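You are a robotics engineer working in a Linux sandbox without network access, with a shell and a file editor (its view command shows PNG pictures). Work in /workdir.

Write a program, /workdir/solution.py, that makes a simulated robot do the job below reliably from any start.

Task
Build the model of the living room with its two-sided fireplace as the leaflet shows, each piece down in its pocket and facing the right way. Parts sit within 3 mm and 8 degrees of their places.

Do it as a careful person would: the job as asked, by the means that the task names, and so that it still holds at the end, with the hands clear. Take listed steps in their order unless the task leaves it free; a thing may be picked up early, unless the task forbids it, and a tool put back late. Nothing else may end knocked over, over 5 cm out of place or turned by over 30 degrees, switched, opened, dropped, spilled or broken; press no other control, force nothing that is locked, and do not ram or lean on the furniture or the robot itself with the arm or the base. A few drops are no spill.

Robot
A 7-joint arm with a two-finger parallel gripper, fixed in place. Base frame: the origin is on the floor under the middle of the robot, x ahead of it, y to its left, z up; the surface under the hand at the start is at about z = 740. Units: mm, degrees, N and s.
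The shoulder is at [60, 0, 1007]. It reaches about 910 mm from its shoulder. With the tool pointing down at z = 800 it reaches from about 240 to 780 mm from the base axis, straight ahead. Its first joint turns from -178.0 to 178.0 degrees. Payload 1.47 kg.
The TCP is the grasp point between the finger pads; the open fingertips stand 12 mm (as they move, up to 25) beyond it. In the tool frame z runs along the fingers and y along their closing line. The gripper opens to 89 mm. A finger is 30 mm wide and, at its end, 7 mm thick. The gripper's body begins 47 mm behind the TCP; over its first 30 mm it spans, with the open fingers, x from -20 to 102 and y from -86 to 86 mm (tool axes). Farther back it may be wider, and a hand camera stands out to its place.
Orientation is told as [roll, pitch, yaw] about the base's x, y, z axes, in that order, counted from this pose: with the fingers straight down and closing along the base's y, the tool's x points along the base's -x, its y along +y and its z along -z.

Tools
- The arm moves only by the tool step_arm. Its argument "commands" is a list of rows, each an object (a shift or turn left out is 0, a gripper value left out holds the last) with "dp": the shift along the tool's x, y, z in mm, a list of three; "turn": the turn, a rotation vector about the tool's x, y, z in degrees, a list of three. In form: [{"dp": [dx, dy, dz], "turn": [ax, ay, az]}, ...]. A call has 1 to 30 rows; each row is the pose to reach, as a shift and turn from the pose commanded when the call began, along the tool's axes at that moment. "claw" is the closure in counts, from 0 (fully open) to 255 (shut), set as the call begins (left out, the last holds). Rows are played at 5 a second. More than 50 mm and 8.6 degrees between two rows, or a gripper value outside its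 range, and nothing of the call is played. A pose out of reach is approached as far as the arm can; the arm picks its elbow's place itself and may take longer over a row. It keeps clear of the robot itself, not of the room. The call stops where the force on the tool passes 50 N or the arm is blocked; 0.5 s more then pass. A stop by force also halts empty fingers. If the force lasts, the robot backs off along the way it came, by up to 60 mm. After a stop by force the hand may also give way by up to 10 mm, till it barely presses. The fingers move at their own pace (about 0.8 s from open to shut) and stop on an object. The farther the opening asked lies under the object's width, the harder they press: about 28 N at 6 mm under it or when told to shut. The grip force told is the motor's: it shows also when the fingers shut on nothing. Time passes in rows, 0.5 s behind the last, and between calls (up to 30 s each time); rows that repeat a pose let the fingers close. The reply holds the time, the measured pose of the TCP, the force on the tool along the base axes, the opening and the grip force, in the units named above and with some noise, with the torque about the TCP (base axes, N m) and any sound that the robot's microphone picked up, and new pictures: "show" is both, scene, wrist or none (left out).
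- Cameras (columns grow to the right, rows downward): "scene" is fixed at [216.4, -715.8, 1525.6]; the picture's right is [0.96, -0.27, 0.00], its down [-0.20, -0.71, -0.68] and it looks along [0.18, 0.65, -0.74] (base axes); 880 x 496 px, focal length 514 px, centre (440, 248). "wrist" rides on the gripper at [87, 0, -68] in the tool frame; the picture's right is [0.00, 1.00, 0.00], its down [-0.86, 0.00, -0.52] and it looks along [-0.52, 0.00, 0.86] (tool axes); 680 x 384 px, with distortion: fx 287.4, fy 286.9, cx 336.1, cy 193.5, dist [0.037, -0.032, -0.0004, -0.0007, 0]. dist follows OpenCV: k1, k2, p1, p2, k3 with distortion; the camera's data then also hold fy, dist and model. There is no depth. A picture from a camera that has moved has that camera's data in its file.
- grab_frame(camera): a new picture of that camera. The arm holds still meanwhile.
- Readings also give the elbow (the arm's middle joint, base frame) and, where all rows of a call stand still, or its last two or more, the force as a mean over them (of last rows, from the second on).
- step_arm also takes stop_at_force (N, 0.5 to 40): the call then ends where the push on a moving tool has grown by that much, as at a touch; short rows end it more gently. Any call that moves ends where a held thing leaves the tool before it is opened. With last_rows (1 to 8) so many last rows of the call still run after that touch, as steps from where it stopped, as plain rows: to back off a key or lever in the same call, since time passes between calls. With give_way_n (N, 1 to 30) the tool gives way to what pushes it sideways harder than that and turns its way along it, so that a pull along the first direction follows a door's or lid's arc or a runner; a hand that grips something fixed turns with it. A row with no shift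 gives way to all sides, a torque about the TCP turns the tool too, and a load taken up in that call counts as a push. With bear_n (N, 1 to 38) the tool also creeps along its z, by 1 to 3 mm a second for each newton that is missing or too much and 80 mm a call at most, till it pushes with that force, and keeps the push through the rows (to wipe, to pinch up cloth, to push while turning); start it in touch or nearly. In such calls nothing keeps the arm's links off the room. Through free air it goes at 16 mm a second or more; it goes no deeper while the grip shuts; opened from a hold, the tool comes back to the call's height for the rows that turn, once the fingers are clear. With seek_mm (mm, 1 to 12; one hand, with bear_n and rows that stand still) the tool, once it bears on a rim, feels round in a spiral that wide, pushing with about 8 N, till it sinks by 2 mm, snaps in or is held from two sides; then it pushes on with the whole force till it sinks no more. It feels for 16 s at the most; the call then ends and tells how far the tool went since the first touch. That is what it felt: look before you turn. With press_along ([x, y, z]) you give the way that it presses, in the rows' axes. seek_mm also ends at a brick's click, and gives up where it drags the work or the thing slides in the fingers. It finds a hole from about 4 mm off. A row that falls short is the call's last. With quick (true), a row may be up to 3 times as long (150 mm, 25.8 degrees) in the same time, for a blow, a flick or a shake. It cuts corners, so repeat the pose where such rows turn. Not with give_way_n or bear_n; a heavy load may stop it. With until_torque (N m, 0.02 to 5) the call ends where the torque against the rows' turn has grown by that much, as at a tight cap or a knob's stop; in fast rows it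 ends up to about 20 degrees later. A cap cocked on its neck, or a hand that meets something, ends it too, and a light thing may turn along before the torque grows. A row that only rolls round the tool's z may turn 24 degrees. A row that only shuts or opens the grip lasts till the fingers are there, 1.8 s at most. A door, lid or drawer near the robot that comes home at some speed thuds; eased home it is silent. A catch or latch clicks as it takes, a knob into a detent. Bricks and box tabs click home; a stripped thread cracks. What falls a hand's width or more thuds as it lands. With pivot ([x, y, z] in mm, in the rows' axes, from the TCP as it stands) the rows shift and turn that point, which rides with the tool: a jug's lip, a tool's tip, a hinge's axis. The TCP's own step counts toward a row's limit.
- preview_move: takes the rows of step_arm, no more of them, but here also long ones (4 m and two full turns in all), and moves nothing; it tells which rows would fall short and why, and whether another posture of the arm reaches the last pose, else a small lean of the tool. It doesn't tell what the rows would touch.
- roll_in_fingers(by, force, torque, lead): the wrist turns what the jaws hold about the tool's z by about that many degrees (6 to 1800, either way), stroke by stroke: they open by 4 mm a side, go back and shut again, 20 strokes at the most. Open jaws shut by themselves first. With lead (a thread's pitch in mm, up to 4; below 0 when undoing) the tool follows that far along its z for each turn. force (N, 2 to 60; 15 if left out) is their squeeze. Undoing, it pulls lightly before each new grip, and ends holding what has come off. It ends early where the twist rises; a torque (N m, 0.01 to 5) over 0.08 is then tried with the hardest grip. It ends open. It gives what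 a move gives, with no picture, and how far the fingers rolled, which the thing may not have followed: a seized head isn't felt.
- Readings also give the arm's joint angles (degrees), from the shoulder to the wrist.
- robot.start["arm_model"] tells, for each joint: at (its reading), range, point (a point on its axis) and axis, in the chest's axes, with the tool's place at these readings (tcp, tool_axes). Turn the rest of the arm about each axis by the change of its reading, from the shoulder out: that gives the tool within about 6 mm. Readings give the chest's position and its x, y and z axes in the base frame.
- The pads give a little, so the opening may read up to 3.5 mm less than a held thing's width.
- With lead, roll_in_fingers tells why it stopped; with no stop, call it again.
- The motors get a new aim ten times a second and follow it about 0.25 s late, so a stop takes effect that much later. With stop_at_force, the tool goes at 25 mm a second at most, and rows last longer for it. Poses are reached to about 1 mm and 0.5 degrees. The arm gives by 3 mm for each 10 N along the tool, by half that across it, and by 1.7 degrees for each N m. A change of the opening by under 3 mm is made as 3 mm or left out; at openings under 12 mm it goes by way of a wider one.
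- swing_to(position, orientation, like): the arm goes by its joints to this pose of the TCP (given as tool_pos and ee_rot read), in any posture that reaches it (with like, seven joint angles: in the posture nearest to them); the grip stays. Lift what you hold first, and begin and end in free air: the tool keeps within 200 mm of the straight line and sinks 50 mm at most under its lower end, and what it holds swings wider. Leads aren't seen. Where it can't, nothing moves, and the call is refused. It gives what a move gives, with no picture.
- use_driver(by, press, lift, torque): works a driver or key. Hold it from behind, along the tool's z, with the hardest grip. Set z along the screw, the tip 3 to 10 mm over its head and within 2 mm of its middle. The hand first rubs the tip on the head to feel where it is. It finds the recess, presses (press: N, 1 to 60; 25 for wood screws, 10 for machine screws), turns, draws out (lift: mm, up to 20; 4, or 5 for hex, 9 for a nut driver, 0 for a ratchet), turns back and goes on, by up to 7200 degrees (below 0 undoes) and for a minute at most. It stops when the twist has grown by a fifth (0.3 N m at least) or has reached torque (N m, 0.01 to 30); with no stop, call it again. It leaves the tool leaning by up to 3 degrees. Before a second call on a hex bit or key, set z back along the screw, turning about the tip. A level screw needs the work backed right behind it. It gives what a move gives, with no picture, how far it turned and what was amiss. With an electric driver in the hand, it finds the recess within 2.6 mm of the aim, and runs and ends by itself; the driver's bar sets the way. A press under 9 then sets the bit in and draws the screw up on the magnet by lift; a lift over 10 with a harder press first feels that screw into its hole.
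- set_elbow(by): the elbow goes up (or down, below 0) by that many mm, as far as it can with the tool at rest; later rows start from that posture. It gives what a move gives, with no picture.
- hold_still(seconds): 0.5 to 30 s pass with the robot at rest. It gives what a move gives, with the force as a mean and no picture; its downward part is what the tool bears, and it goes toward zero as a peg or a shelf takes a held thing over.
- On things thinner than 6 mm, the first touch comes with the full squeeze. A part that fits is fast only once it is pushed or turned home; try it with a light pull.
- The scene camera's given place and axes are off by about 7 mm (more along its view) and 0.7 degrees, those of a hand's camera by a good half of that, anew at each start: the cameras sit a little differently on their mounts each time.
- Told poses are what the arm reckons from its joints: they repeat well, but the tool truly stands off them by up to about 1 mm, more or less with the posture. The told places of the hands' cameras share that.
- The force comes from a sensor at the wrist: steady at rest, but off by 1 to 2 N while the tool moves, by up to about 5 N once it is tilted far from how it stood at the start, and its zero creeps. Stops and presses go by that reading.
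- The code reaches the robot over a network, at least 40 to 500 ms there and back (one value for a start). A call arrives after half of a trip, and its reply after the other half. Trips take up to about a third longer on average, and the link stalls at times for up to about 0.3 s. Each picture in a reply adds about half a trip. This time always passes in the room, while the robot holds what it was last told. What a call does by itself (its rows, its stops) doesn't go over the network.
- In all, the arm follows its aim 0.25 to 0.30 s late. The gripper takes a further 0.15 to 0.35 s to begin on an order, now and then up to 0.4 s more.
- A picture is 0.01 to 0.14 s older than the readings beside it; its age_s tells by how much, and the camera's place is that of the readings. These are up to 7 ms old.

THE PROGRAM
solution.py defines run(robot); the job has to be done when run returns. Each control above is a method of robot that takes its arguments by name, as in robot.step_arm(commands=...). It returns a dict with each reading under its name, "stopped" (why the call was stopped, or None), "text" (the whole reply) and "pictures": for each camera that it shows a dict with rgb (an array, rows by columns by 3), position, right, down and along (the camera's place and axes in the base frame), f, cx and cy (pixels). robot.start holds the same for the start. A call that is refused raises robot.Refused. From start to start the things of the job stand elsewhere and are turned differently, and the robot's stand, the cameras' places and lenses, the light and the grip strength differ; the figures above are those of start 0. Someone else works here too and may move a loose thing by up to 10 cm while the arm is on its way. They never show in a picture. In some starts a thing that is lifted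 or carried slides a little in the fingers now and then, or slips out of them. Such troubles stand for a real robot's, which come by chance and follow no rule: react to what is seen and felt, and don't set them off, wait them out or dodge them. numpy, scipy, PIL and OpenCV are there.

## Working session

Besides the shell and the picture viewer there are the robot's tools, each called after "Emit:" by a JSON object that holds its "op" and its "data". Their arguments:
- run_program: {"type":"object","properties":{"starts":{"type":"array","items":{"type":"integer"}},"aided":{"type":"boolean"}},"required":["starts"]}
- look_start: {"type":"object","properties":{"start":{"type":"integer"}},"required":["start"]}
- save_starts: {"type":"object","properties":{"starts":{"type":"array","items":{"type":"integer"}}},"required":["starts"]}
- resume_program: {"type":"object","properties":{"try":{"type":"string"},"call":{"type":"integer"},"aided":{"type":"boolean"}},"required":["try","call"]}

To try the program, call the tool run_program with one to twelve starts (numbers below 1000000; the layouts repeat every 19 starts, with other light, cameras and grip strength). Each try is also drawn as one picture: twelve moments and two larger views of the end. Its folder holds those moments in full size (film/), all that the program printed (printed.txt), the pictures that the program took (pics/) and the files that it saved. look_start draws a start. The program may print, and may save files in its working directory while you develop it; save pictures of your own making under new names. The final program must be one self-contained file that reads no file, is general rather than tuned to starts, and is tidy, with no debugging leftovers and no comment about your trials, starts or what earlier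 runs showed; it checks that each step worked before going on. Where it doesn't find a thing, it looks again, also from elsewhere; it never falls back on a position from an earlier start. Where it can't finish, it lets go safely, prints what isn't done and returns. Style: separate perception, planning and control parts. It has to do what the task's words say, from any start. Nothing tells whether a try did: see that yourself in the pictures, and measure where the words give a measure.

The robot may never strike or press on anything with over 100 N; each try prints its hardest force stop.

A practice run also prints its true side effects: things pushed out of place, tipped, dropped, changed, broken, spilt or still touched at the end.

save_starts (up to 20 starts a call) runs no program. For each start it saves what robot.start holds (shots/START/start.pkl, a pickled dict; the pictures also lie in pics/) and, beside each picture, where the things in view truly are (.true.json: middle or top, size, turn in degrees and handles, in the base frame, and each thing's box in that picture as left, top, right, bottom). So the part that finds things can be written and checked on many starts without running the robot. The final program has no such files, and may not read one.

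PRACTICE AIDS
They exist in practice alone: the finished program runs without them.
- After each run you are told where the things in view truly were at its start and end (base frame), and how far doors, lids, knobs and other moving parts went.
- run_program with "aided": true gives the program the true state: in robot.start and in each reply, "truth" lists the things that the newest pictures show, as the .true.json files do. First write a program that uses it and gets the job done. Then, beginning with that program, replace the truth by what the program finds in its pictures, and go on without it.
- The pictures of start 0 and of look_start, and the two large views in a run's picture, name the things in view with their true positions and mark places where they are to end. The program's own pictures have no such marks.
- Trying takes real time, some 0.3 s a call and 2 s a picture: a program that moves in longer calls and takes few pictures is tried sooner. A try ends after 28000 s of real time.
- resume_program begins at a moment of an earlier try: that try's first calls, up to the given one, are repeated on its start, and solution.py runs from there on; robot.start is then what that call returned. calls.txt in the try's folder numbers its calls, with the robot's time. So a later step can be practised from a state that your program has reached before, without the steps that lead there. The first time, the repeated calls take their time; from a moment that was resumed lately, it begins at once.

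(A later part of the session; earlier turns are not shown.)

View /workdir/runs/007_start4/film.png

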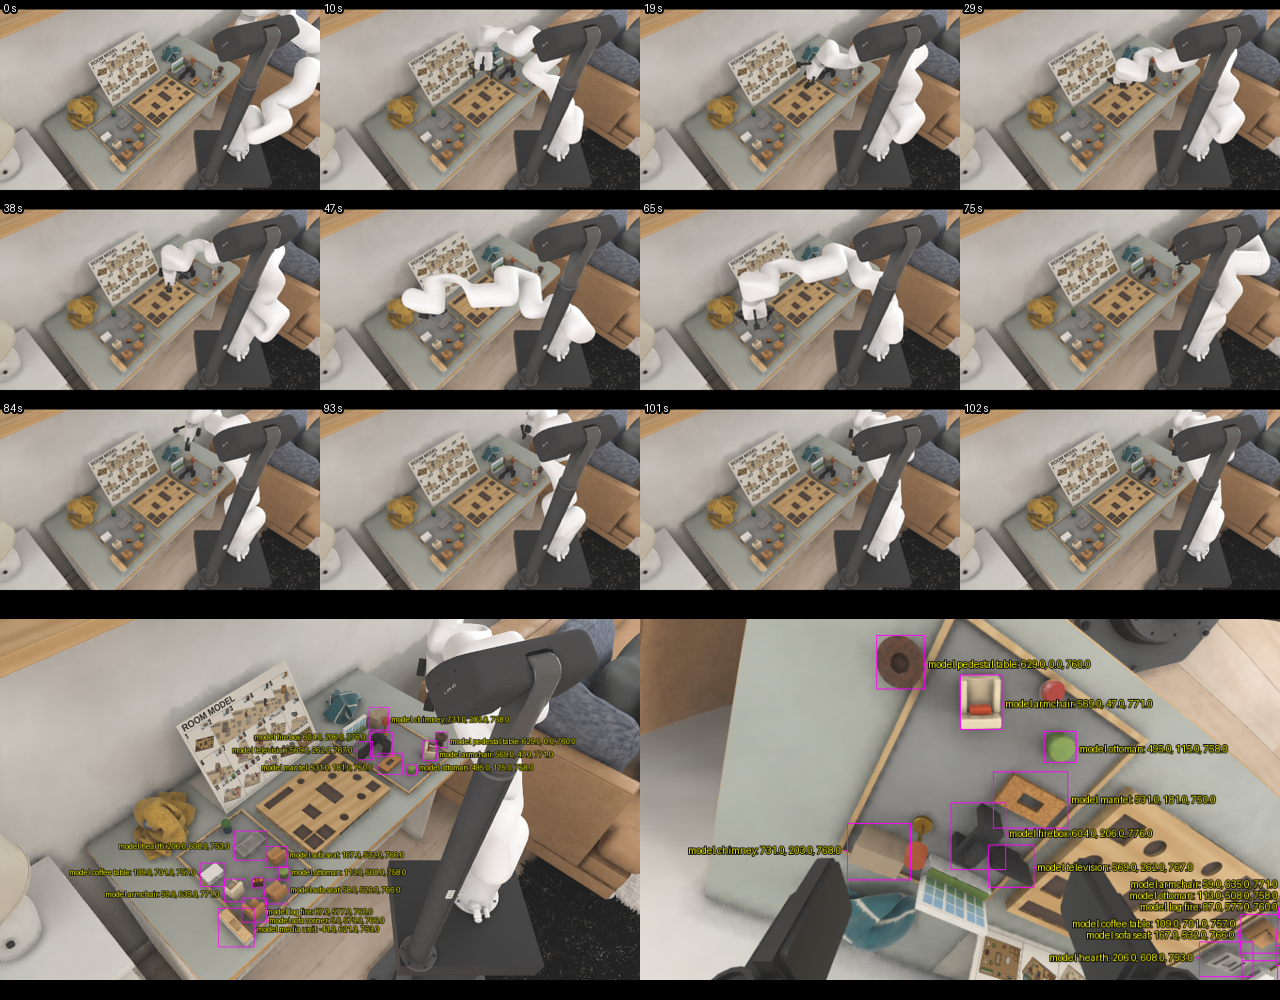

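Emit:
{"op": "run_program", "data": {"starts": [0,1,2,5,6,7,8,9,10,11,12,13]}}

```text
start 0: the program ran to its end; ended at 101 s after 23 calls; force stops 0; side effects: none; picture: runs/008_start0/film.png
truly, at the start (base frame, mm): model hearth middle [452.0, 311.0, 753.0], turned 2.0 degrees; model log fire middle [369.0, 361.0, 760.0], turned -86.0 degrees; model firebox middle [500.0, -229.0, 776.0], turned -2.0 degrees; model mantel middle [420.0, -233.0, 750.0], turned 2.0 degrees; model chimney middle [578.0, -357.0, 768.0], turned 4.0 degrees; model sofa corner middle [291.0, 436.0, 766.0], turned -87.0 degrees; model sofa seat middle [289.0, 361.0, 766.0], turned -93.0 degrees; model sofa seat middle [358.0, 289.0, 766.0], turned 134.0 degrees; model coffee table middle [423.0, 443.0, 757.0], turned -174.0 degrees; model media unit middle [511.0, 392.0, 758.0], turned -97.0 degrees; model television middle [475.0, -365.0, 767.0], turned 125.0 degrees; model ottoman middle [292.0, 286.0, 758.0], turned -90.0 degrees; model ottoman middle [325.0, -336.0, 758.0], turned -115.0 degrees; model armchair middle [369.0, 436.0, 771.0], turned -85.0 degrees; model armchair middle [409.0, -321.0, 771.0], turned -83.0 degrees; model pedestal table middle [405.0, -429.0, 760.0], turned -32.0 degrees
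truly, at the end (base frame, mm): model hearth middle [452.0, 311.0, 753.0], turned 2.0 degrees; model log fire middle [369.0, 361.0, 760.0], turned -86.0 degrees; model firebox middle [500.0, -229.0, 776.0], turned -2.0 degrees; model mantel middle [420.0, -233.0, 750.0], turned 2.0 degrees; model chimney middle [578.0, -357.0, 768.0], turned 4.0 degrees; model sofa corner middle [291.0, 436.0, 766.0], turned -87.0 degrees; model sofa seat middle [289.0, 361.0, 766.0], turned -93.0 degrees; model sofa seat middle [358.0, 289.0, 766.0], turned 134.0 degrees; model coffee table middle [423.0, 443.0, 757.0], turned -174.0 degrees; model television middle [475.0, -365.0, 767.0], turned 125.0 degrees; model ottoman middle [292.0, 286.0, 758.0], turned -90.0 degrees; model ottoman middle [325.0, -336.0, 758.0], turned -115.0 degrees; model armchair middle [369.0, 436.0, 771.0], turned -85.0 degrees; model armchair middle [409.0, -321.0, 771.0], turned -83.0 degrees; model pedestal table middle [405.0, -429.0, 760.0], turned -32.0 degrees; model vase middle [344.0, -295.0, 759.0], turned -89.0 degrees
[46.5, -23.5, -16.2, 128.1, -6.6, 74.6, -71.5] None
-1 ERR None [ 0.7 -0.7  1.8  0.5 -0.1 -0.1] [41.5, 32.3, 22.2, 69.9, -26.8, 103.3, 147.4]
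1 ERR None [ 0.6  0.6  1.8 -0.4  0.2  0.1] [-46.7, -4.7, 16.6, 121.1, 1.7, 62.7, -122.6]
21 views; time 100.7 J3 [-48, -34, -41, -23, -23, -4, -5, 22, 20, 22, 30, 43, 56, 45, 17, 20, 10, 0, 8, -4, 13]

start 1: the program ran to its end; ended at 89 s after 23 calls; force stops 0; side effects: none; picture: runs/008_start1/film.png
truly, at the start (base frame, mm): model hearth middle [267.0, 572.0, 753.0], turned 47.0 degrees; model log fire middle [136.0, 709.0, 755.0], turned 171.0 degrees; model firebox middle [638.0, 196.0, 776.0], turned 42.0 degrees; model mantel middle [582.0, 138.0, 750.0], turned 46.0 degrees; model chimney middle [783.0, 157.0, 768.0], turned 48.0 degrees; model sofa corner middle [65.0, 547.0, 766.0], turned -42.0 degrees; model sofa seat middle [124.0, 482.0, 766.0], turned -171.0 degrees; model sofa seat middle [235.0, 490.0, 766.0], turned -147.0 degrees; model coffee table middle [186.0, 653.0, 757.0], turned 41.0 degrees; model media unit middle [254.0, 693.0, 758.0], turned -43.0 degrees; model television middle [708.0, 107.0, 767.0], turned 53.0 degrees; model ottoman middle [171.0, 441.0, 758.0], turned -45.0 degrees; model ottoman middle [746.0, 28.0, 753.0], turned 10.0 degrees; model armchair middle [121.0, 602.0, 771.0], turned -40.0 degrees; model armchair middle [620.0, -11.0, 771.0], turned 39.0 degrees; model pedestal table middle [643.0, 77.0, 765.0], turned -45.0 degrees
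truly, at the end (base frame, mm): model hearth middle [267.0, 572.0, 753.0], turned 47.0 degrees; model log fire middle [136.0, 709.0, 755.0], turned 171.0 degrees; model firebox middle [638.0, 196.0, 776.0], turned 42.0 degrees; model mantel middle [582.0, 138.0, 750.0], turned 46.0 degrees; model chimney middle [783.0, 157.0, 768.0], turned 48.0 degrees; model sofa corner middle [65.0, 547.0, 766.0], turned -42.0 degrees; model sofa seat middle [124.0, 482.0, 766.0], turned -171.0 degrees; model sofa seat middle [235.0, 490.0, 766.0], turned -147.0 degrees; model coffee table middle [186.0, 653.0, 757.0], turned 41.0 degrees; model media unit middle [254.0, 693.0, 758.0], turned -43.0 degrees; model television middle [708.0, 107.0, 767.0], turned 53.0 degrees; model ottoman middle [171.0, 441.0, 758.0], turned -45.0 degrees; model ottoman middle [746.0, 28.0, 753.0], turned 10.0 degrees; model armchair middle [121.0, 602.0, 771.0], turned -40.0 degrees; model armchair middle [620.0, -11.0, 771.0], turned 39.0 degrees; model pedestal table middle [643.0, 77.0, 765.0], turned -45.0 degrees
[36.9, -12.0, 3.7, 109.5, 0.7, 82.5, -64.5] None
21 views; time 88.5 J3 [8, 4, -1, -8, -11, -16, -17, 1, 3, 13, 19, 33, 48, 54, 25, 13, 5, -8, -14, -19, -16]

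start 2: the program ran to its end; ended at 87 s after 23 calls; force stops 0; side effects: none; picture: runs/008_start2/film.png
truly, at the start (base frame, mm): model hearth middle [209.0, 593.0, 753.0], turned 48.0 degrees; model log fire middle [48.0, 700.0, 755.0], turned 119.0 degrees; model firebox middle [588.0, 225.0, 776.0], turned 43.0 degrees; model mantel middle [557.0, 154.0, 750.0], turned -166.0 degrees; model chimney middle [734.0, 189.0, 768.0], turned 49.0 degrees; model sofa corner middle [8.0, 565.0, 766.0], turned -41.0 degrees; model sofa seat middle [102.0, 531.0, 766.0], turned 49.0 degrees; model sofa seat middle [170.0, 518.0, 766.0], turned -48.0 degrees; model coffee table middle [126.0, 673.0, 757.0], turned 42.0 degrees; model media unit middle [194.0, 714.0, 758.0], turned -42.0 degrees; model television middle [610.0, -30.0, 762.0], turned -135.0 degrees; model ottoman middle [116.0, 461.0, 758.0], turned -44.0 degrees; model ottoman middle [511.0, 85.0, 758.0], turned 144.0 degrees; model armchair middle [62.0, 621.0, 771.0], turned -39.0 degrees; model armchair middle [571.0, 40.0, 771.0], turned -72.0 degrees; model pedestal table middle [677.0, 153.0, 765.0], turned -93.0 degrees
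truly, at the end (base frame, mm): model hearth middle [209.0, 593.0, 753.0], turned 48.0 degrees; model log fire middle [48.0, 700.0, 755.0], turned 119.0 degrees; model firebox middle [588.0, 225.0, 776.0], turned 43.0 degrees; model mantel middle [557.0, 154.0, 750.0], turned -166.0 degrees; model chimney middle [734.0, 189.0, 768.0], turned 49.0 degrees; model sofa corner middle [8.0, 565.0, 766.0], turned -41.0 degrees; model sofa seat middle [102.0, 531.0, 766.0], turned 49.0 degrees; model sofa seat middle [170.0, 518.0, 766.0], turned -48.0 degrees; model coffee table middle [126.0, 673.0, 757.0], turned 42.0 degrees; model media unit middle [194.0, 714.0, 758.0], turned -42.0 degrees; model television middle [610.0, -30.0, 762.0], turned -135.0 degrees; model ottoman middle [116.0, 461.0, 758.0], turned -44.0 degrees; model ottoman middle [511.0, 85.0, 758.0], turned 144.0 degrees; model armchair middle [62.0, 621.0, 771.0], turned -39.0 degrees; model armchair middle [571.0, 40.0, 771.0], turned -72.0 degrees; model pedestal table middle [677.0, 153.0, 765.0], turned -93.0 degrees
[48.1, 2.6, 0.7, 98.2, -0.1, 79.3, -56.4] None
1 ERR None [-0.8 -0.6 -1.6  0.2  0.2 -0.2] [-14.4, 17.1, 41.1, 99.3, -11.8, 69.2, -107.6]
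21 views; time 87.1 J3 [6, 3, -3, -3, -4, -15, -10, 1, 1, 14, 21, 32, 48, 70, 41, 30, 17, 4, 3, -4, 6]

start 5: the program ran to its end; ended at 97 s after 23 calls; force stops 0; side effects: none; picture: runs/008_start5/film.png
truly, at the start (base frame, mm): model hearth middle [308.0, 490.0, 753.0], turned 46.0 degrees; model log fire middle [215.0, 469.0, 760.0], turned -42.0 degrees; model firebox middle [661.0, 41.0, 776.0], turned -51.0 degrees; model mantel middle [582.0, 26.0, 750.0], turned 41.0 degrees; model chimney middle [783.0, 29.0, 768.0], turned 43.0 degrees; model sofa corner middle [107.0, 467.0, 766.0], turned -43.0 degrees; model sofa seat middle [174.0, 399.0, 766.0], turned -122.0 degrees; model sofa seat middle [267.0, 416.0, 766.0], turned -50.0 degrees; model coffee table middle [228.0, 547.0, 757.0], turned 63.0 degrees; model media unit middle [296.0, 611.0, 758.0], turned -44.0 degrees; model television middle [733.0, 91.0, 767.0], turned 130.0 degrees; model ottoman middle [212.0, 360.0, 758.0], turned -46.0 degrees; model ottoman middle [730.0, -8.0, 758.0], turned 41.0 degrees; model armchair middle [162.0, 522.0, 771.0], turned -41.0 degrees; model armchair middle [525.0, -32.0, 771.0], turned 128.0 degrees; model pedestal table middle [756.0, -83.0, 760.0], turned 75.0 degrees
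truly, at the end (base frame, mm): model hearth middle [308.0, 490.0, 753.0], turned 46.0 degrees; model log fire middle [215.0, 469.0, 760.0], turned -42.0 degrees; model firebox middle [661.0, 41.0, 776.0], turned -51.0 degrees; model mantel middle [582.0, 26.0, 750.0], turned 41.0 degrees; model chimney middle [783.0, 29.0, 768.0], turned 43.0 degrees; model sofa corner middle [107.0, 467.0, 766.0], turned -43.0 degrees; model sofa seat middle [174.0, 399.0, 766.0], turned -122.0 degrees; model sofa seat middle [267.0, 416.0, 766.0], turned -50.0 degrees; model coffee table middle [228.0, 547.0, 757.0], turned 63.0 degrees; model media unit middle [296.0, 611.0, 758.0], turned -44.0 degrees; model television middle [733.0, 91.0, 767.0], turned 130.0 degrees; model ottoman middle [212.0, 360.0, 758.0], turned -46.0 degrees; model ottoman middle [730.0, -8.0, 758.0], turned 41.0 degrees; model armchair middle [162.0, 522.0, 771.0], turned -41.0 degrees; model armchair middle [525.0, -32.0, 771.0], turned 128.0 degrees; model pedestal table middle [756.0, -83.0, 760.0], turned 75.0 degrees
[43.3, -16.3, -33.8, 127.8, -9.8, 66.2, -90.5] None
21 views; time 96.9 J3 [-22, -26, -16, -28, -37, -26, -31, -10, -12, -5, 5, 15, 24, 6, -18, -22, -32, -44, -69, -62, -89]

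start 6: the program ran to its end; ended at 90 s after 23 calls; force stops 0; side effects: none; picture: runs/008_start6/film.png
truly, at the start (base frame, mm): model hearth middle [175.0, 611.0, 753.0], turned 51.0 degrees; model log fire middle [-35.0, 574.0, 760.0], turned -107.0 degrees; model firebox middle [573.0, 265.0, 776.0], turned 46.0 degrees; model mantel middle [523.0, 203.0, 750.0], turned 50.0 degrees; model chimney middle [713.0, 241.0, 768.0], turned -109.0 degrees; model sofa corner middle [-73.0, 632.0, 761.0], turned 51.0 degrees; model sofa seat middle [29.0, 544.0, 766.0], turned -138.0 degrees; model sofa seat middle [139.0, 533.0, 766.0], turned -45.0 degrees; model coffee table middle [87.0, 686.0, 757.0], turned 45.0 degrees; model media unit middle [152.0, 731.0, 758.0], turned -39.0 degrees; model television middle [756.0, 181.0, 762.0], turned -123.0 degrees; model ottoman middle [89.0, 474.0, 758.0], turned -41.0 degrees; model ottoman middle [447.0, 166.0, 758.0], turned -145.0 degrees; model armchair middle [50.0, 629.0, 771.0], turned -124.0 degrees; model armchair middle [562.0, 75.0, 771.0], turned -23.0 degrees; model pedestal table middle [600.0, 175.0, 765.0], turned 157.0 degrees
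truly, at the end (base frame, mm): model hearth middle [175.0, 611.0, 753.0], turned 51.0 degrees; model log fire middle [-35.0, 574.0, 760.0], turned -107.0 degrees; model firebox middle [573.0, 265.0, 776.0], turned 46.0 degrees; model mantel middle [523.0, 203.0, 750.0], turned 50.0 degrees; model chimney middle [713.0, 241.0, 768.0], turned -109.0 degrees; model sofa corner middle [-73.0, 632.0, 761.0], turned 51.0 degrees; model sofa seat middle [29.0, 544.0, 766.0], turned -138.0 degrees; model sofa seat middle [139.0, 533.0, 766.0], turned -45.0 degrees; model coffee table middle [87.0, 686.0, 757.0], turned 45.0 degrees; model media unit middle [152.0, 731.0, 758.0], turned -39.0 degrees; model television middle [756.0, 181.0, 762.0], turned -123.0 degrees; model ottoman middle [89.0, 474.0, 758.0], turned -41.0 degrees; model ottoman middle [447.0, 166.0, 758.0], turned -145.0 degrees; model armchair middle [50.0, 629.0, 771.0], turned -124.0 degrees; model armchair middle [562.0, 75.0, 771.0], turned -23.0 degrees; model pedestal table middle [600.0, 175.0, 765.0], turned 157.0 degrees
[43.0, 2.0, 1.9, 101.9, -0.1, 76.3, -60.5] None
21 views; time 89.7 J3 [11, 7, 2, 0, -4, -14, -9, 1, 1, 13, 24, 30, 47, 68, 24, 35, 26, 13, 1, 1, -6]

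start 7: the program ran to its end; ended at 101 s after 23 calls; force stops 0; side effects: none; picture: runs/008_start7/film.png
truly, at the start (base frame, mm): model hearth middle [127.0, 595.0, 753.0], turned 53.0 degrees; model log fire middle [52.0, 556.0, 760.0], turned 90.0 degrees; model firebox middle [564.0, 262.0, 776.0], turned 76.0 degrees; model mantel middle [508.0, 188.0, 750.0], turned 52.0 degrees; model chimney middle [705.0, 228.0, 768.0], turned 54.0 degrees; model sofa corner middle [-71.0, 548.0, 766.0], turned -36.0 degrees; model sofa seat middle [-13.0, 500.0, 766.0], turned -42.0 degrees; model sofa seat middle [94.0, 516.0, 766.0], turned -43.0 degrees; model coffee table middle [37.0, 667.0, 757.0], turned 47.0 degrees; model media unit middle [101.0, 714.0, 758.0], turned -37.0 degrees; model television middle [678.0, 167.0, 767.0], turned 74.0 degrees; model ottoman middle [46.0, 454.0, 758.0], turned -39.0 degrees; model ottoman middle [474.0, 119.0, 758.0], turned -69.0 degrees; model armchair middle [-22.0, 609.0, 771.0], turned -34.0 degrees; model armchair middle [561.0, 45.0, 771.0], turned 45.0 degrees; model pedestal table middle [575.0, 134.0, 765.0], turned -39.0 degrees
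truly, at the end (base frame, mm): model hearth middle [127.0, 595.0, 753.0], turned 53.0 degrees; model log fire middle [52.0, 556.0, 760.0], turned 90.0 degrees; model firebox middle [564.0, 262.0, 776.0], turned 76.0 degrees; model mantel middle [508.0, 188.0, 750.0], turned 52.0 degrees; model chimney middle [705.0, 228.0, 768.0], turned 54.0 degrees; model sofa corner middle [-71.0, 548.0, 766.0], turned -36.0 degrees; model sofa seat middle [-13.0, 500.0, 766.0], turned -42.0 degrees; model sofa seat middle [94.0, 516.0, 766.0], turned -43.0 degrees; model coffee table middle [37.0, 667.0, 757.0], turned 47.0 degrees; model media unit middle [101.0, 714.0, 758.0], turned -37.0 degrees; model television middle [678.0, 167.0, 767.0], turned 74.0 degrees; model ottoman middle [46.0, 454.0, 758.0], turned -39.0 degrees; model ottoman middle [474.0, 119.0, 758.0], turned -69.0 degrees; model armchair middle [-22.0, 609.0, 771.0], turned -34.0 degrees; model armchair middle [561.0, 45.0, 771.0], turned 45.0 degrees; model pedestal table middle [575.0, 134.0, 765.0], turned -39.0 degrees
[47.8, -18.4, -38.1, 124.8, -12.0, 70.4, -89.7] None
1 ERR None [ 2.1  2.3  0.7  0.  -0.2  0.4] [-5.7, 7.4, 34.8, 108.9, -4.4, 64.3, -109.7]
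21 views; time 100.9 J3 [-21, -21, -10, -22, -16, -24, -14, 1, 4, 11, 20, 32, 47, 64, 35, 29, 16, 7, 11, 1, 19]

start 8: the program ran to its end; ended at 86 s after 23 calls; force stops 0; side effects: none; picture: runs/008_start8/film.png
truly, at the start (base frame, mm): model hearth middle [494.0, 144.0, 753.0], turned -1.0 degrees; model log fire middle [436.0, 173.0, 760.0], turned 166.0 degrees; model firebox middle [439.0, -406.0, 776.0], turned -134.0 degrees; model mantel middle [349.0, -410.0, 750.0], turned 173.0 degrees; model chimney middle [481.0, -541.0, 768.0], turned -6.0 degrees; model sofa corner middle [342.0, 278.0, 766.0], turned -90.0 degrees; model sofa seat middle [335.0, 203.0, 766.0], turned -96.0 degrees; model sofa seat middle [411.0, 125.0, 766.0], turned -97.0 degrees; model coffee table middle [497.0, 238.0, 757.0], turned 30.0 degrees; model media unit middle [576.0, 234.0, 758.0], turned -91.0 degrees; model television middle [424.0, -512.0, 767.0], turned 70.0 degrees; model ottoman middle [333.0, 128.0, 758.0], turned -93.0 degrees; model ottoman middle [269.0, -431.0, 758.0], turned 122.0 degrees; model armchair middle [420.0, 273.0, 771.0], turned -88.0 degrees; model armchair middle [262.0, -572.0, 771.0], turned 169.0 degrees; model pedestal table middle [257.0, -506.0, 765.0], turned -74.0 degrees
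truly, at the end (base frame, mm): model hearth middle [494.0, 144.0, 753.0], turned -1.0 degrees; model firebox middle [439.0, -406.0, 776.0], turned -134.0 degrees; model mantel middle [349.0, -410.0, 750.0], turned 173.0 degrees; model chimney middle [481.0, -541.0, 768.0], turned -6.0 degrees; model sofa seat middle [335.0, 203.0, 766.0], turned -96.0 degrees; model sofa seat middle [411.0, 125.0, 766.0], turned -97.0 degrees; model media unit middle [576.0, 234.0, 758.0], turned -91.0 degrees; model television middle [424.0, -512.0, 767.0], turned 70.0 degrees; model ottoman middle [333.0, 128.0, 758.0], turned -93.0 degrees; model ottoman middle [269.0, -431.0, 758.0], turned 122.0 degrees; model armchair middle [262.0, -572.0, 771.0], turned 169.0 degrees; model pedestal table middle [257.0, -506.0, 765.0], turned -74.0 degrees; model vase middle [418.0, -586.0, 759.0], turned -30.0 degrees; model potted plant middle [569.0, 119.0, 772.0], turned -93.0 degrees; model floor lamp middle [315.0, -520.0, 782.0], turned 159.0 degrees; model window seat middle [512.0, -430.0, 783.0], turned -92.0 degrees
[-36.0, -14.6, 13.3, 118.6, 3.4, 75.7, 81.0] None
1 ERR None [ 0.  -0.6  3.7 -0.2  0.2  0.2] [-57.1, 5.5, 2.9, 109.6, -5.1, 63.5, 156.0]
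21 views; time 85.8 J3 [34, 15, 20, 5, -10, 4, -6, 8, 46, 56, 48, 39, 39, 51, 3, 3, 8, 11, 24, 35, 50]

start 9: the program ran to its end; ended at 93 s after 23 calls; force stops 0; side effects: none; picture: runs/008_start9/film.png
truly, at the start (base frame, mm): model hearth middle [219.0, 544.0, 753.0], turned 52.0 degrees; model log fire middle [101.0, 524.0, 760.0], turned -177.0 degrees; model firebox middle [596.0, 147.0, 776.0], turned 41.0 degrees; model mantel middle [540.0, 90.0, 750.0], turned 45.0 degrees; model chimney middle [741.0, 106.0, 768.0], turned 47.0 degrees; model sofa corner middle [20.0, 501.0, 766.0], turned -37.0 degrees; model sofa seat middle [76.0, 452.0, 766.0], turned -43.0 degrees; model sofa seat middle [184.0, 465.0, 766.0], turned -44.0 degrees; model coffee table middle [155.0, 629.0, 757.0], turned -128.0 degrees; model media unit middle [195.0, 663.0, 758.0], turned -38.0 degrees; model television middle [743.0, 16.0, 762.0], turned 49.0 degrees; model ottoman middle [147.0, 387.0, 758.0], turned 92.0 degrees; model ottoman middle [462.0, 53.0, 758.0], turned -79.0 degrees; model armchair middle [130.0, 576.0, 771.0], turned -43.0 degrees; model armchair middle [577.0, -59.0, 771.0], turned 38.0 degrees; model pedestal table middle [625.0, -13.0, 765.0], turned -86.0 degrees
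truly, at the end (base frame, mm): model hearth middle [219.0, 544.0, 753.0], turned 52.0 degrees; model log fire middle [101.0, 524.0, 760.0], turned -177.0 degrees; model firebox middle [596.0, 147.0, 776.0], turned 41.0 degrees; model mantel middle [540.0, 90.0, 750.0], turned 45.0 degrees; model chimney middle [741.0, 106.0, 768.0], turned 47.0 degrees; model sofa corner middle [20.0, 501.0, 766.0], turned -37.0 degrees; model sofa seat middle [76.0, 452.0, 766.0], turned -43.0 degrees; model sofa seat middle [184.0, 465.0, 766.0], turned -44.0 degrees; model coffee table middle [155.0, 629.0, 757.0], turned -128.0 degrees; model media unit middle [195.0, 663.0, 758.0], turned -38.0 degrees; model television middle [743.0, 16.0, 762.0], turned 49.0 degrees; model ottoman middle [147.0, 387.0, 758.0], turned 92.0 degrees; model ottoman middle [462.0, 53.0, 758.0], turned -79.0 degrees; model armchair middle [130.0, 576.0, 771.0], turned -43.0 degrees; model armchair middle [577.0, -59.0, 771.0], turned 38.0 degrees; model pedestal table middle [625.0, -13.0, 765.0], turned -86.0 degrees
[49.0, -23.9, -16.9, 130.9, -7.1, 72.3, -69.5] None
1 ERR None [ 0.2 -1.6 -1.3  0.1  0.1 -0.2] [40.4, 13.1, -30.2, 101.9, 6.1, 68.5, -128.2]
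21 views; time 92.9 J3 [-71, -116, -104, -122, -73, -36, -48, -29, -31, -24, -13, -1, 8, -3, -30, -37, -45, -56, -87, -77, -102]

start 10: the program ran to its end; ended at 93 s after 23 calls; force stops 0; side effects: none; picture: runs/008_start10/film.png
truly, at the start (base frame, mm): model hearth middle [176.0, 583.0, 753.0], turned 46.0 degrees; model log fire middle [94.0, 577.0, 760.0], turned 20.0 degrees; model firebox middle [550.0, 188.0, 776.0], turned 39.0 degrees; model mantel middle [495.0, 143.0, 750.0], turned -1.0 degrees; model chimney middle [693.0, 142.0, 768.0], turned 45.0 degrees; model sofa corner middle [-26.0, 563.0, 766.0], turned -43.0 degrees; model sofa seat middle [25.0, 508.0, 766.0], turned -49.0 degrees; model sofa seat middle [154.0, 517.0, 766.0], turned 135.0 degrees; model coffee table middle [97.0, 666.0, 757.0], turned 40.0 degrees; model media unit middle [166.0, 704.0, 758.0], turned -44.0 degrees; model television middle [629.0, 101.0, 767.0], turned -52.0 degrees; model ottoman middle [90.0, 476.0, 758.0], turned 75.0 degrees; model ottoman middle [424.0, 91.0, 758.0], turned -48.0 degrees; model armchair middle [31.0, 617.0, 771.0], turned -41.0 degrees; model armchair middle [508.0, 0.0, 771.0], turned -97.0 degrees; model pedestal table middle [550.0, 69.0, 765.0], turned -48.0 degrees
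truly, at the end (base frame, mm): model hearth middle [176.0, 583.0, 753.0], turned 46.0 degrees; model log fire middle [94.0, 577.0, 760.0], turned 20.0 degrees; model firebox middle [550.0, 188.0, 776.0], turned 39.0 degrees; model mantel middle [495.0, 143.0, 750.0], turned -1.0 degrees; model chimney middle [693.0, 142.0, 768.0], turned 45.0 degrees; model sofa corner middle [-26.0, 563.0, 766.0], turned -43.0 degrees; model sofa seat middle [25.0, 508.0, 766.0], turned -49.0 degrees; model sofa seat middle [154.0, 517.0, 766.0], turned 135.0 degrees; model coffee table middle [97.0, 666.0, 757.0], turned 40.0 degrees; model media unit middle [166.0, 704.0, 758.0], turned -44.0 degrees; model television middle [629.0, 101.0, 767.0], turned -52.0 degrees; model ottoman middle [90.0, 476.0, 758.0], turned 75.0 degrees; model ottoman middle [424.0, 91.0, 758.0], turned -48.0 degrees; model armchair middle [31.0, 617.0, 771.0], turned -41.0 degrees; model armchair middle [508.0, 0.0, 771.0], turned -97.0 degrees; model pedestal table middle [550.0, 69.0, 765.0], turned -48.0 degrees
[42.0, -26.5, -16.0, 120.7, -7.0, 84.9, -76.9] None
21 views; time 92.3 J3 [-48, -50, -62, -60, -62, -104, -92, -60, -22, -10, 1, 14, 24, 30, 1, -3, -16, -25, -20, -30, -6]

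start 11: the program ran to its end; ended at 90 s after 23 calls; force stops 0; side effects: none; picture: runs/008_start11/film.png
truly, at the start (base frame, mm): model hearth middle [480.0, 317.0, 753.0], turned -90.0 degrees; model log fire middle [471.0, 452.0, 755.0], turned 91.0 degrees; model firebox middle [425.0, -444.0, 774.0], turned 23.0 degrees; model mantel middle [433.0, -264.0, 750.0], turned 4.0 degrees; model chimney middle [592.0, -398.0, 768.0], turned -72.0 degrees; model sofa corner middle [321.0, 386.0, 766.0], turned -84.0 degrees; model sofa seat middle [323.0, 311.0, 766.0], turned -90.0 degrees; model sofa seat middle [395.0, 238.0, 766.0], turned 125.0 degrees; model coffee table middle [481.0, 384.0, 757.0], turned -1.0 degrees; model media unit middle [558.0, 368.0, 758.0], turned -85.0 degrees; model television middle [527.0, -328.0, 767.0], turned 1.0 degrees; model ottoman middle [329.0, 236.0, 758.0], turned -87.0 degrees; model ottoman middle [335.0, -245.0, 758.0], turned 98.0 degrees; model armchair middle [399.0, 390.0, 771.0], turned -82.0 degrees; model armchair middle [362.0, -400.0, 771.0], turned -3.0 degrees; model pedestal table middle [457.0, -363.0, 765.0], turned -14.0 degrees
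truly, at the end (base frame, mm): model hearth middle [480.0, 317.0, 753.0], turned -90.0 degrees; model log fire middle [471.0, 452.0, 755.0], turned 91.0 degrees; model firebox middle [425.0, -444.0, 774.0], turned 23.0 degrees; model mantel middle [433.0, -264.0, 750.0], turned 4.0 degrees; model chimney middle [592.0, -398.0, 768.0], turned -72.0 degrees; model sofa corner middle [321.0, 386.0, 766.0], turned -84.0 degrees; model sofa seat middle [323.0, 311.0, 766.0], turned -90.0 degrees; model sofa seat middle [395.0, 238.0, 766.0], turned 125.0 degrees; model coffee table middle [481.0, 384.0, 757.0], turned -1.0 degrees; model media unit middle [558.0, 368.0, 758.0], turned -85.0 degrees; model television middle [527.0, -328.0, 767.0], turned 1.0 degrees; model ottoman middle [329.0, 236.0, 758.0], turned -87.0 degrees; model ottoman middle [335.0, -245.0, 758.0], turned 98.0 degrees; model armchair middle [399.0, 390.0, 771.0], turned -82.0 degrees; model armchair middle [362.0, -400.0, 771.0], turned -3.0 degrees; model pedestal table middle [457.0, -363.0, 765.0], turned -14.0 degrees
[34.6, -28.4, -11.5, 124.0, -5.5, 84.0, -79.9] None
21 views; time 89.9 J3 [-75, -102, -61, -60, -52, -48, -30, -10, -15, -12, -2, 6, 13, -3, -28, -32, -41, -54, -101, -70, -105]

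start 12: the program ran to its end; ended at 95 s after 23 calls; force stops 0; side effects: none; picture: runs/008_start12/film.png
truly, at the start (base frame, mm): model hearth middle [503.0, 298.0, 753.0], turned 1.0 degrees; model log fire middle [423.0, 327.0, 760.0], turned 94.0 degrees; model firebox middle [493.0, -246.0, 776.0], turned 177.0 degrees; model mantel middle [412.0, -261.0, 750.0], turned 30.0 degrees; model chimney middle [547.0, -364.0, 768.0], turned 1.0 degrees; model sofa corner middle [344.0, 424.0, 766.0], turned -88.0 degrees; model sofa seat middle [341.0, 349.0, 766.0], turned -94.0 degrees; model sofa seat middle [421.0, 275.0, 766.0], turned -95.0 degrees; model coffee table middle [504.0, 413.0, 757.0], turned -5.0 degrees; model media unit middle [580.0, 392.0, 758.0], turned -89.0 degrees; model television middle [530.0, -429.0, 762.0], turned 164.0 degrees; model ottoman middle [360.0, 265.0, 758.0], turned 145.0 degrees; model ottoman middle [430.0, -377.0, 758.0], turned -139.0 degrees; model armchair middle [419.0, 406.0, 771.0], turned 116.0 degrees; model armchair middle [335.0, -339.0, 771.0], turned -22.0 degrees; model pedestal table middle [491.0, -329.0, 765.0], turned -153.0 degrees
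truly, at the end (base frame, mm): model hearth middle [503.0, 298.0, 753.0], turned 1.0 degrees; model log fire middle [423.0, 327.0, 760.0], turned 94.0 degrees; model firebox middle [493.0, -246.0, 776.0], turned 177.0 degrees; model mantel middle [412.0, -261.0, 750.0], turned 30.0 degrees; model chimney middle [547.0, -364.0, 768.0], turned 1.0 degrees; model sofa corner middle [344.0, 424.0, 766.0], turned -88.0 degrees; model sofa seat middle [341.0, 349.0, 766.0], turned -94.0 degrees; model sofa seat middle [421.0, 275.0, 766.0], turned -95.0 degrees; model coffee table middle [504.0, 413.0, 757.0], turned -5.0 degrees; model media unit middle [580.0, 392.0, 758.0], turned -89.0 degrees; model television middle [530.0, -429.0, 762.0], turned 164.0 degrees; model ottoman middle [360.0, 265.0, 758.0], turned 145.0 degrees; model ottoman middle [430.0, -377.0, 758.0], turned -139.0 degrees; model armchair middle [419.0, 406.0, 771.0], turned 116.0 degrees; model armchair middle [335.0, -339.0, 771.0], turned -22.0 degrees; model pedestal table middle [491.0, -329.0, 765.0], turned -153.0 degrees
[-45.9, -17.0, 29.8, 119.3, 8.6, 75.9, 85.8] None
21 views; time 94.8 J3 [46, 32, 29, 9, 24, 13, -2, 39, 46, 33, 19, 11, 8, 10, -23, -55, -37, -51, -38, -30, -28]

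start 13: the program ran to its end; ended at 91 s after 23 calls; force stops 0; side effects: none; picture: runs/008_start13/film.png
truly, at the start (base frame, mm): model hearth middle [188.0, 614.0, 753.0], turned 48.0 degrees; model log fire middle [95.0, 589.0, 760.0], turned -40.0 degrees; model firebox middle [583.0, 256.0, 776.0], turned 126.0 degrees; model mantel middle [533.0, 190.0, 750.0], turned 41.0 degrees; model chimney middle [744.0, 234.0, 768.0], turned 51.0 degrees; model sofa corner middle [-13.0, 585.0, 766.0], turned -41.0 degrees; model sofa seat middle [39.0, 532.0, 766.0], turned -47.0 degrees; model sofa seat middle [148.0, 538.0, 766.0], turned -48.0 degrees; model coffee table middle [105.0, 693.0, 757.0], turned 42.0 degrees; model media unit middle [172.0, 734.0, 758.0], turned -42.0 degrees; model television middle [697.0, 206.0, 767.0], turned -67.0 degrees; model ottoman middle [115.0, 469.0, 758.0], turned -135.0 degrees; model ottoman middle [644.0, 79.0, 758.0], turned 146.0 degrees; model armchair middle [28.0, 625.0, 771.0], turned 45.0 degrees; model armchair middle [590.0, 59.0, 771.0], turned 42.0 degrees; model pedestal table middle [609.0, 148.0, 765.0], turned -42.0 degrees
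truly, at the end (base frame, mm): model hearth middle [188.0, 614.0, 753.0], turned 48.0 degrees; model log fire middle [95.0, 589.0, 760.0], turned -40.0 degrees; model firebox middle [583.0, 256.0, 776.0], turned 126.0 degrees; model mantel middle [533.0, 190.0, 750.0], turned 41.0 degrees; model chimney middle [744.0, 234.0, 768.0], turned 51.0 degrees; model sofa corner middle [-13.0, 585.0, 766.0], turned -41.0 degrees; model sofa seat middle [39.0, 532.0, 766.0], turned -47.0 degrees; model sofa seat middle [148.0, 538.0, 766.0], turned -48.0 degrees; model coffee table middle [105.0, 693.0, 757.0], turned 42.0 degrees; model media unit middle [172.0, 734.0, 758.0], turned -42.0 degrees; model television middle [697.0, 206.0, 767.0], turned -67.0 degrees; model ottoman middle [115.0, 469.0, 758.0], turned -135.0 degrees; model ottoman middle [644.0, 79.0, 758.0], turned 146.0 degrees; model armchair middle [28.0, 625.0, 771.0], turned 45.0 degrees; model armchair middle [590.0, 59.0, 771.0], turned 42.0 degrees; model pedestal table middle [609.0, 148.0, 765.0], turned -42.0 degrees
[38.5, -29.8, -16.4, 131.8, -8.2, 77.1, -78.9] None
1 ERR None [ 1.6  2.9  0.9 -0.4 -0.   0.4] [7.8, 17.6, 20.7, 95.0, -6.6, 68.5, -110.0]
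21 views; time 90.5 J3 [-8, -12, -5, -22, -32, -26, -27, -8, -10, 2, 15, 23, 38, 49, 21, 8, -3, -12, -16, -22, -17]
```

Emit:
{"op": "run_program", "data": {"starts": [14,15,16,17,18]}}

```text
start 14: the program ran to its end; ended at 92 s after 23 calls; force stops 0; side effects: none; picture: runs/009_start14/film.png
truly, at the start (base frame, mm): model hearth middle [512.0, 173.0, 753.0], turned -3.0 degrees; model log fire middle [450.0, 224.0, 760.0], turned -144.0 degrees; model firebox middle [467.0, -353.0, 776.0], turned -8.0 degrees; model mantel middle [387.0, -348.0, 750.0], turned -4.0 degrees; model chimney middle [470.0, -481.0, 768.0], turned 160.0 degrees; model sofa corner middle [363.0, 311.0, 766.0], turned -92.0 degrees; model sofa seat middle [577.0, 309.0, 766.0], turned -91.0 degrees; model sofa seat middle [436.0, 173.0, 766.0], turned -179.0 degrees; model coffee table middle [514.0, 262.0, 757.0], turned 3.0 degrees; model media unit middle [596.0, 219.0, 758.0], turned 109.0 degrees; model television middle [507.0, -553.0, 762.0], turned -20.0 degrees; model ottoman middle [377.0, 155.0, 758.0], turned -92.0 degrees; model ottoman middle [289.0, -329.0, 758.0], turned -82.0 degrees; model armchair middle [441.0, 305.0, 771.0], turned -90.0 degrees; model armchair middle [298.0, -473.0, 771.0], turned -11.0 degrees; model pedestal table middle [380.0, -479.0, 765.0], turned -151.0 degrees
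truly, at the end (base frame, mm): model hearth middle [512.0, 173.0, 753.0], turned -3.0 degrees; model log fire middle [450.0, 224.0, 760.0], turned -144.0 degrees; model firebox middle [467.0, -353.0, 776.0], turned -8.0 degrees; model mantel middle [387.0, -348.0, 750.0], turned -4.0 degrees; model chimney middle [470.0, -481.0, 768.0], turned 160.0 degrees; model sofa corner middle [363.0, 311.0, 766.0], turned -92.0 degrees; model sofa seat middle [577.0, 309.0, 766.0], turned -91.0 degrees; model sofa seat middle [436.0, 173.0, 766.0], turned -179.0 degrees; model coffee table middle [514.0, 262.0, 757.0], turned 3.0 degrees; model media unit middle [596.0, 219.0, 758.0], turned 109.0 degrees; model television middle [507.0, -553.0, 762.0], turned -20.0 degrees; model ottoman middle [377.0, 155.0, 758.0], turned -92.0 degrees; model ottoman middle [289.0, -329.0, 758.0], turned -82.0 degrees; model armchair middle [441.0, 305.0, 771.0], turned -90.0 degrees; model armchair middle [298.0, -473.0, 771.0], turned -11.0 degrees; model pedestal table middle [380.0, -479.0, 765.0], turned -151.0 degrees
[-30.9, -12.7, -5.6, 117.0, -1.3, 75.7, 69.0] None
1 ERR None [ 2.2 -0.5 -0.4  0.  -0.   0.3] [4.1, -1.4, -50.1, 118.7, -12.6, 59.4, 157.6]
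21 views; time 91.9 J3 [29, -11, 0, -18, -16, -36, -36, -18, 7, 7, -1, -8, -9, -1, -50, -48, -42, -37, -23, -14, -9]

start 15: the program ran to its end; ended at 89 s after 23 calls; force stops 0; side effects: none; picture: runs/009_start15/film.png
truly, at the start (base frame, mm): model hearth middle [291.0, 515.0, 753.0], turned 45.0 degrees; model log fire middle [217.0, 523.0, 760.0], turned -147.0 degrees; model firebox middle [652.0, 131.0, 776.0], turned 40.0 degrees; model mantel middle [576.0, 53.0, 750.0], turned 49.0 degrees; model chimney middle [796.0, 88.0, 768.0], turned 46.0 degrees; model sofa corner middle [89.0, 496.0, 766.0], turned -44.0 degrees; model sofa seat middle [161.0, 401.0, 766.0], turned -119.0 degrees; model sofa seat middle [227.0, 444.0, 766.0], turned -172.0 degrees; model coffee table middle [338.0, 569.0, 757.0], turned -44.0 degrees; model media unit middle [224.0, 621.0, 758.0], turned 24.0 degrees; model television middle [730.0, 61.0, 767.0], turned -179.0 degrees; model ottoman middle [191.0, 356.0, 758.0], turned -138.0 degrees; model ottoman middle [650.0, -142.0, 753.0], turned 12.0 degrees; model armchair middle [146.0, 533.0, 771.0], turned -90.0 degrees; model armchair middle [612.0, -30.0, 771.0], turned -87.0 degrees; model pedestal table middle [495.0, 33.0, 765.0], turned -85.0 degrees
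truly, at the end (base frame, mm): model hearth middle [291.0, 515.0, 753.0], turned 45.0 degrees; model log fire middle [217.0, 523.0, 760.0], turned -147.0 degrees; model firebox middle [652.0, 131.0, 776.0], turned 40.0 degrees; model mantel middle [576.0, 53.0, 750.0], turned 49.0 degrees; model chimney middle [796.0, 88.0, 768.0], turned 46.0 degrees; model sofa corner middle [89.0, 496.0, 766.0], turned -44.0 degrees; model sofa seat middle [161.0, 401.0, 766.0], turned -119.0 degrees; model sofa seat middle [227.0, 444.0, 766.0], turned -172.0 degrees; model coffee table middle [338.0, 569.0, 757.0], turned -44.0 degrees; model media unit middle [224.0, 621.0, 758.0], turned 24.0 degrees; model television middle [730.0, 61.0, 767.0], turned -179.0 degrees; model ottoman middle [191.0, 356.0, 758.0], turned -138.0 degrees; model ottoman middle [650.0, -142.0, 753.0], turned 12.0 degrees; model armchair middle [146.0, 533.0, 771.0], turned -90.0 degrees; model armchair middle [612.0, -30.0, 771.0], turned -87.0 degrees; model pedestal table middle [495.0, 33.0, 765.0], turned -85.0 degrees
[49.8, -23.8, 10.4, 129.1, 4.5, 74.6, -47.1] None
1 ERR None [ 0.9  0.7 -1.7 -0.1  0.3  0.2] [17.4, 22.0, -7.1, 87.6, 2.0, 72.1, -127.4]
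21 views; time 89.3 J3 [-6, -8, -15, -18, -17, -23, -23, -2, -2, 3, 12, 26, 36, 17, -7, -15, -21, -29, -54, -50, -74]

start 16: the program ran to its end; ended at 89 s after 23 calls; force stops 0; side effects: none; picture: runs/009_start16/film.png
truly, at the start (base frame, mm): model hearth middle [429.0, 299.0, 753.0], turned 4.0 degrees; model log fire middle [373.0, 343.0, 760.0], turned -138.0 degrees; model firebox middle [506.0, -240.0, 776.0], turned 4.0 degrees; model mantel middle [427.0, -253.0, 750.0], turned 8.0 degrees; model chimney middle [597.0, -359.0, 768.0], turned 10.0 degrees; model sofa corner middle [264.0, 419.0, 766.0], turned -85.0 degrees; model sofa seat middle [265.0, 344.0, 766.0], turned -91.0 degrees; model sofa seat middle [348.0, 272.0, 766.0], turned -92.0 degrees; model coffee table middle [425.0, 414.0, 757.0], turned -2.0 degrees; model media unit middle [505.0, 367.0, 758.0], turned 65.0 degrees; model television middle [534.0, -326.0, 767.0], turned -116.0 degrees; model ottoman middle [292.0, 269.0, 758.0], turned 108.0 degrees; model ottoman middle [348.0, -248.0, 758.0], turned -83.0 degrees; model armchair middle [360.0, 432.0, 771.0], turned -34.0 degrees; model armchair middle [349.0, -407.0, 771.0], turned -90.0 degrees; model pedestal table middle [438.0, -338.0, 765.0], turned -83.0 degrees
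truly, at the end (base frame, mm): model hearth middle [429.0, 299.0, 753.0], turned 4.0 degrees; model log fire middle [373.0, 343.0, 760.0], turned -138.0 degrees; model firebox middle [506.0, -240.0, 776.0], turned 4.0 degrees; model mantel middle [427.0, -253.0, 750.0], turned 8.0 degrees; model chimney middle [597.0, -359.0, 768.0], turned 10.0 degrees; model sofa corner middle [264.0, 419.0, 766.0], turned -85.0 degrees; model sofa seat middle [265.0, 344.0, 766.0], turned -91.0 degrees; model sofa seat middle [348.0, 272.0, 766.0], turned -92.0 degrees; model coffee table middle [425.0, 414.0, 757.0], turned -2.0 degrees; model media unit middle [505.0, 367.0, 758.0], turned 65.0 degrees; model television middle [534.0, -326.0, 767.0], turned -116.0 degrees; model ottoman middle [292.0, 269.0, 758.0], turned 108.0 degrees; model ottoman middle [348.0, -248.0, 758.0], turned -83.0 degrees; model armchair middle [360.0, 432.0, 771.0], turned -34.0 degrees; model armchair middle [349.0, -407.0, 771.0], turned -90.0 degrees; model pedestal table middle [438.0, -338.0, 765.0], turned -83.0 degrees
[-46.7, -17.1, 33.8, 125.2, 10.0, 69.4, 87.2] None
21 views; time 88.5 J3 [43, 34, 38, 19, 15, -2, -4, 16, 36, 31, 21, 12, 10, 18, -27, -39, -26, -33, -23, -13, -11]

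start 17: the program ran to its end; ended at 95 s after 23 calls; force stops 0; side effects: none; picture: runs/009_start17/film.png
truly, at the start (base frame, mm): model hearth middle [487.0, 172.0, 753.0], turned 6.0 degrees; model log fire middle [380.0, 207.0, 760.0], turned 173.0 degrees; model firebox middle [537.0, -311.0, 774.0], turned 4.0 degrees; model mantel middle [418.0, -352.0, 750.0], turned 178.0 degrees; model chimney middle [602.0, -480.0, 768.0], turned 7.0 degrees; model sofa corner middle [320.0, 286.0, 766.0], turned -83.0 degrees; model sofa seat middle [318.0, 179.0, 766.0], turned -158.0 degrees; model sofa seat middle [407.0, 142.0, 766.0], turned -90.0 degrees; model coffee table middle [480.0, 286.0, 757.0], turned 0.0 degrees; model media unit middle [557.0, 271.0, 758.0], turned -84.0 degrees; model television middle [524.0, -427.0, 767.0], turned -145.0 degrees; model ottoman middle [326.0, 115.0, 758.0], turned -20.0 degrees; model ottoman middle [351.0, -376.0, 758.0], turned -152.0 degrees; model armchair middle [420.0, 293.0, 771.0], turned 33.0 degrees; model armchair middle [386.0, -482.0, 771.0], turned -26.0 degrees; model pedestal table middle [400.0, -564.0, 760.0], turned 4.0 degrees
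truly, at the end (base frame, mm): model hearth middle [487.0, 172.0, 753.0], turned 6.0 degrees; model log fire middle [380.0, 207.0, 760.0], turned 173.0 degrees; model firebox middle [537.0, -311.0, 774.0], turned 4.0 degrees; model mantel middle [418.0, -352.0, 750.0], turned 178.0 degrees; model chimney middle [602.0, -480.0, 768.0], turned 7.0 degrees; model sofa corner middle [320.0, 286.0, 766.0], turned -83.0 degrees; model sofa seat middle [318.0, 179.0, 766.0], turned -158.0 degrees; model sofa seat middle [407.0, 142.0, 766.0], turned -90.0 degrees; model coffee table middle [480.0, 286.0, 757.0], turned 0.0 degrees; model media unit middle [557.0, 271.0, 758.0], turned -84.0 degrees; model television middle [524.0, -427.0, 767.0], turned -145.0 degrees; model ottoman middle [326.0, 115.0, 758.0], turned -20.0 degrees; model ottoman middle [351.0, -376.0, 758.0], turned -152.0 degrees; model armchair middle [420.0, 293.0, 771.0], turned 33.0 degrees; model armchair middle [386.0, -482.0, 771.0], turned -26.0 degrees; model pedestal table middle [400.0, -564.0, 760.0], turned 4.0 degrees
[-25.3, -2.5, -1.7, 100.5, 0.0, 82.1, 77.9] None
21 views; time 94.9 J3 [11, 6, -7, -2, -16, -3, -11, 24, 27, 20, 13, 12, 26, 30, -37, -28, -25, -18, -9, 2, 9]

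start 18: the program ran to its end; ended at 95 s after 23 calls; force stops 0; side effects: none; picture: runs/009_start18/film.png
truly, at the start (base frame, mm): model hearth middle [350.0, 485.0, 753.0], turned 41.0 degrees; model log fire middle [262.0, 496.0, 760.0], turned -79.0 degrees; model firebox middle [718.0, 64.0, 776.0], turned -59.0 degrees; model mantel middle [624.0, 33.0, 750.0], turned 40.0 degrees; model chimney middle [825.0, 31.0, 768.0], turned 42.0 degrees; model sofa corner middle [147.0, 482.0, 766.0], turned -48.0 degrees; model sofa seat middle [197.0, 439.0, 766.0], turned 79.0 degrees; model sofa seat middle [284.0, 407.0, 766.0], turned -137.0 degrees; model coffee table middle [266.0, 578.0, 757.0], turned -79.0 degrees; model media unit middle [349.0, 607.0, 758.0], turned -49.0 degrees; model television middle [665.0, -204.0, 762.0], turned 60.0 degrees; model ottoman middle [241.0, 365.0, 758.0], turned -51.0 degrees; model ottoman middle [570.0, -33.0, 758.0], turned -110.0 degrees; model armchair middle [207.0, 531.0, 771.0], turned -46.0 degrees; model armchair middle [641.0, -96.0, 771.0], turned 101.0 degrees; model pedestal table middle [678.0, -34.0, 765.0], turned -51.0 degrees
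truly, at the end (base frame, mm): model firebox middle [718.0, 64.0, 776.0], turned -59.0 degrees; model mantel middle [624.0, 33.0, 750.0], turned 40.0 degrees; model chimney middle [825.0, 31.0, 768.0], turned 42.0 degrees; model sofa corner middle [147.0, 482.0, 766.0], turned -48.0 degrees; model sofa seat middle [197.0, 439.0, 766.0], turned 79.0 degrees; model sofa seat middle [284.0, 407.0, 766.0], turned -137.0 degrees; model television middle [665.0, -204.0, 762.0], turned 60.0 degrees; model ottoman middle [241.0, 365.0, 758.0], turned -51.0 degrees; model ottoman middle [570.0, -33.0, 758.0], turned -110.0 degrees; model armchair middle [641.0, -96.0, 771.0], turned 101.0 degrees; model pedestal table middle [678.0, -34.0, 765.0], turned -51.0 degrees; model vase middle [601.0, -63.0, 759.0], turned -51.0 degrees; model floor lamp middle [700.0, -80.0, 782.0], turned 112.0 degrees; model window seat middle [753.0, 125.0, 783.0], turned -53.0 degrees; model parts tray middle [692.0, 11.0, 745.0], turned -51.0 degrees; model floor middle [495.0, 247.0, 750.0], turned -50.0 degrees
[-42.5, -16.3, 26.3, 118.5, 7.3, 76.5, 86.1] None
-1 ERR None [-1.7 -2.2 -0.3  0.2 -0.3  0.4] [3.0, 19.9, 81.3, 110.4, -21.6, 68.2, -99.5]
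21 views; time 94.7 J3 [62, 47, 51, 48, 88, 69, 64, 81, 54, 39, 28, 22, 25, 30, -18, -16, -12, -4, 0, 13, 24]
```

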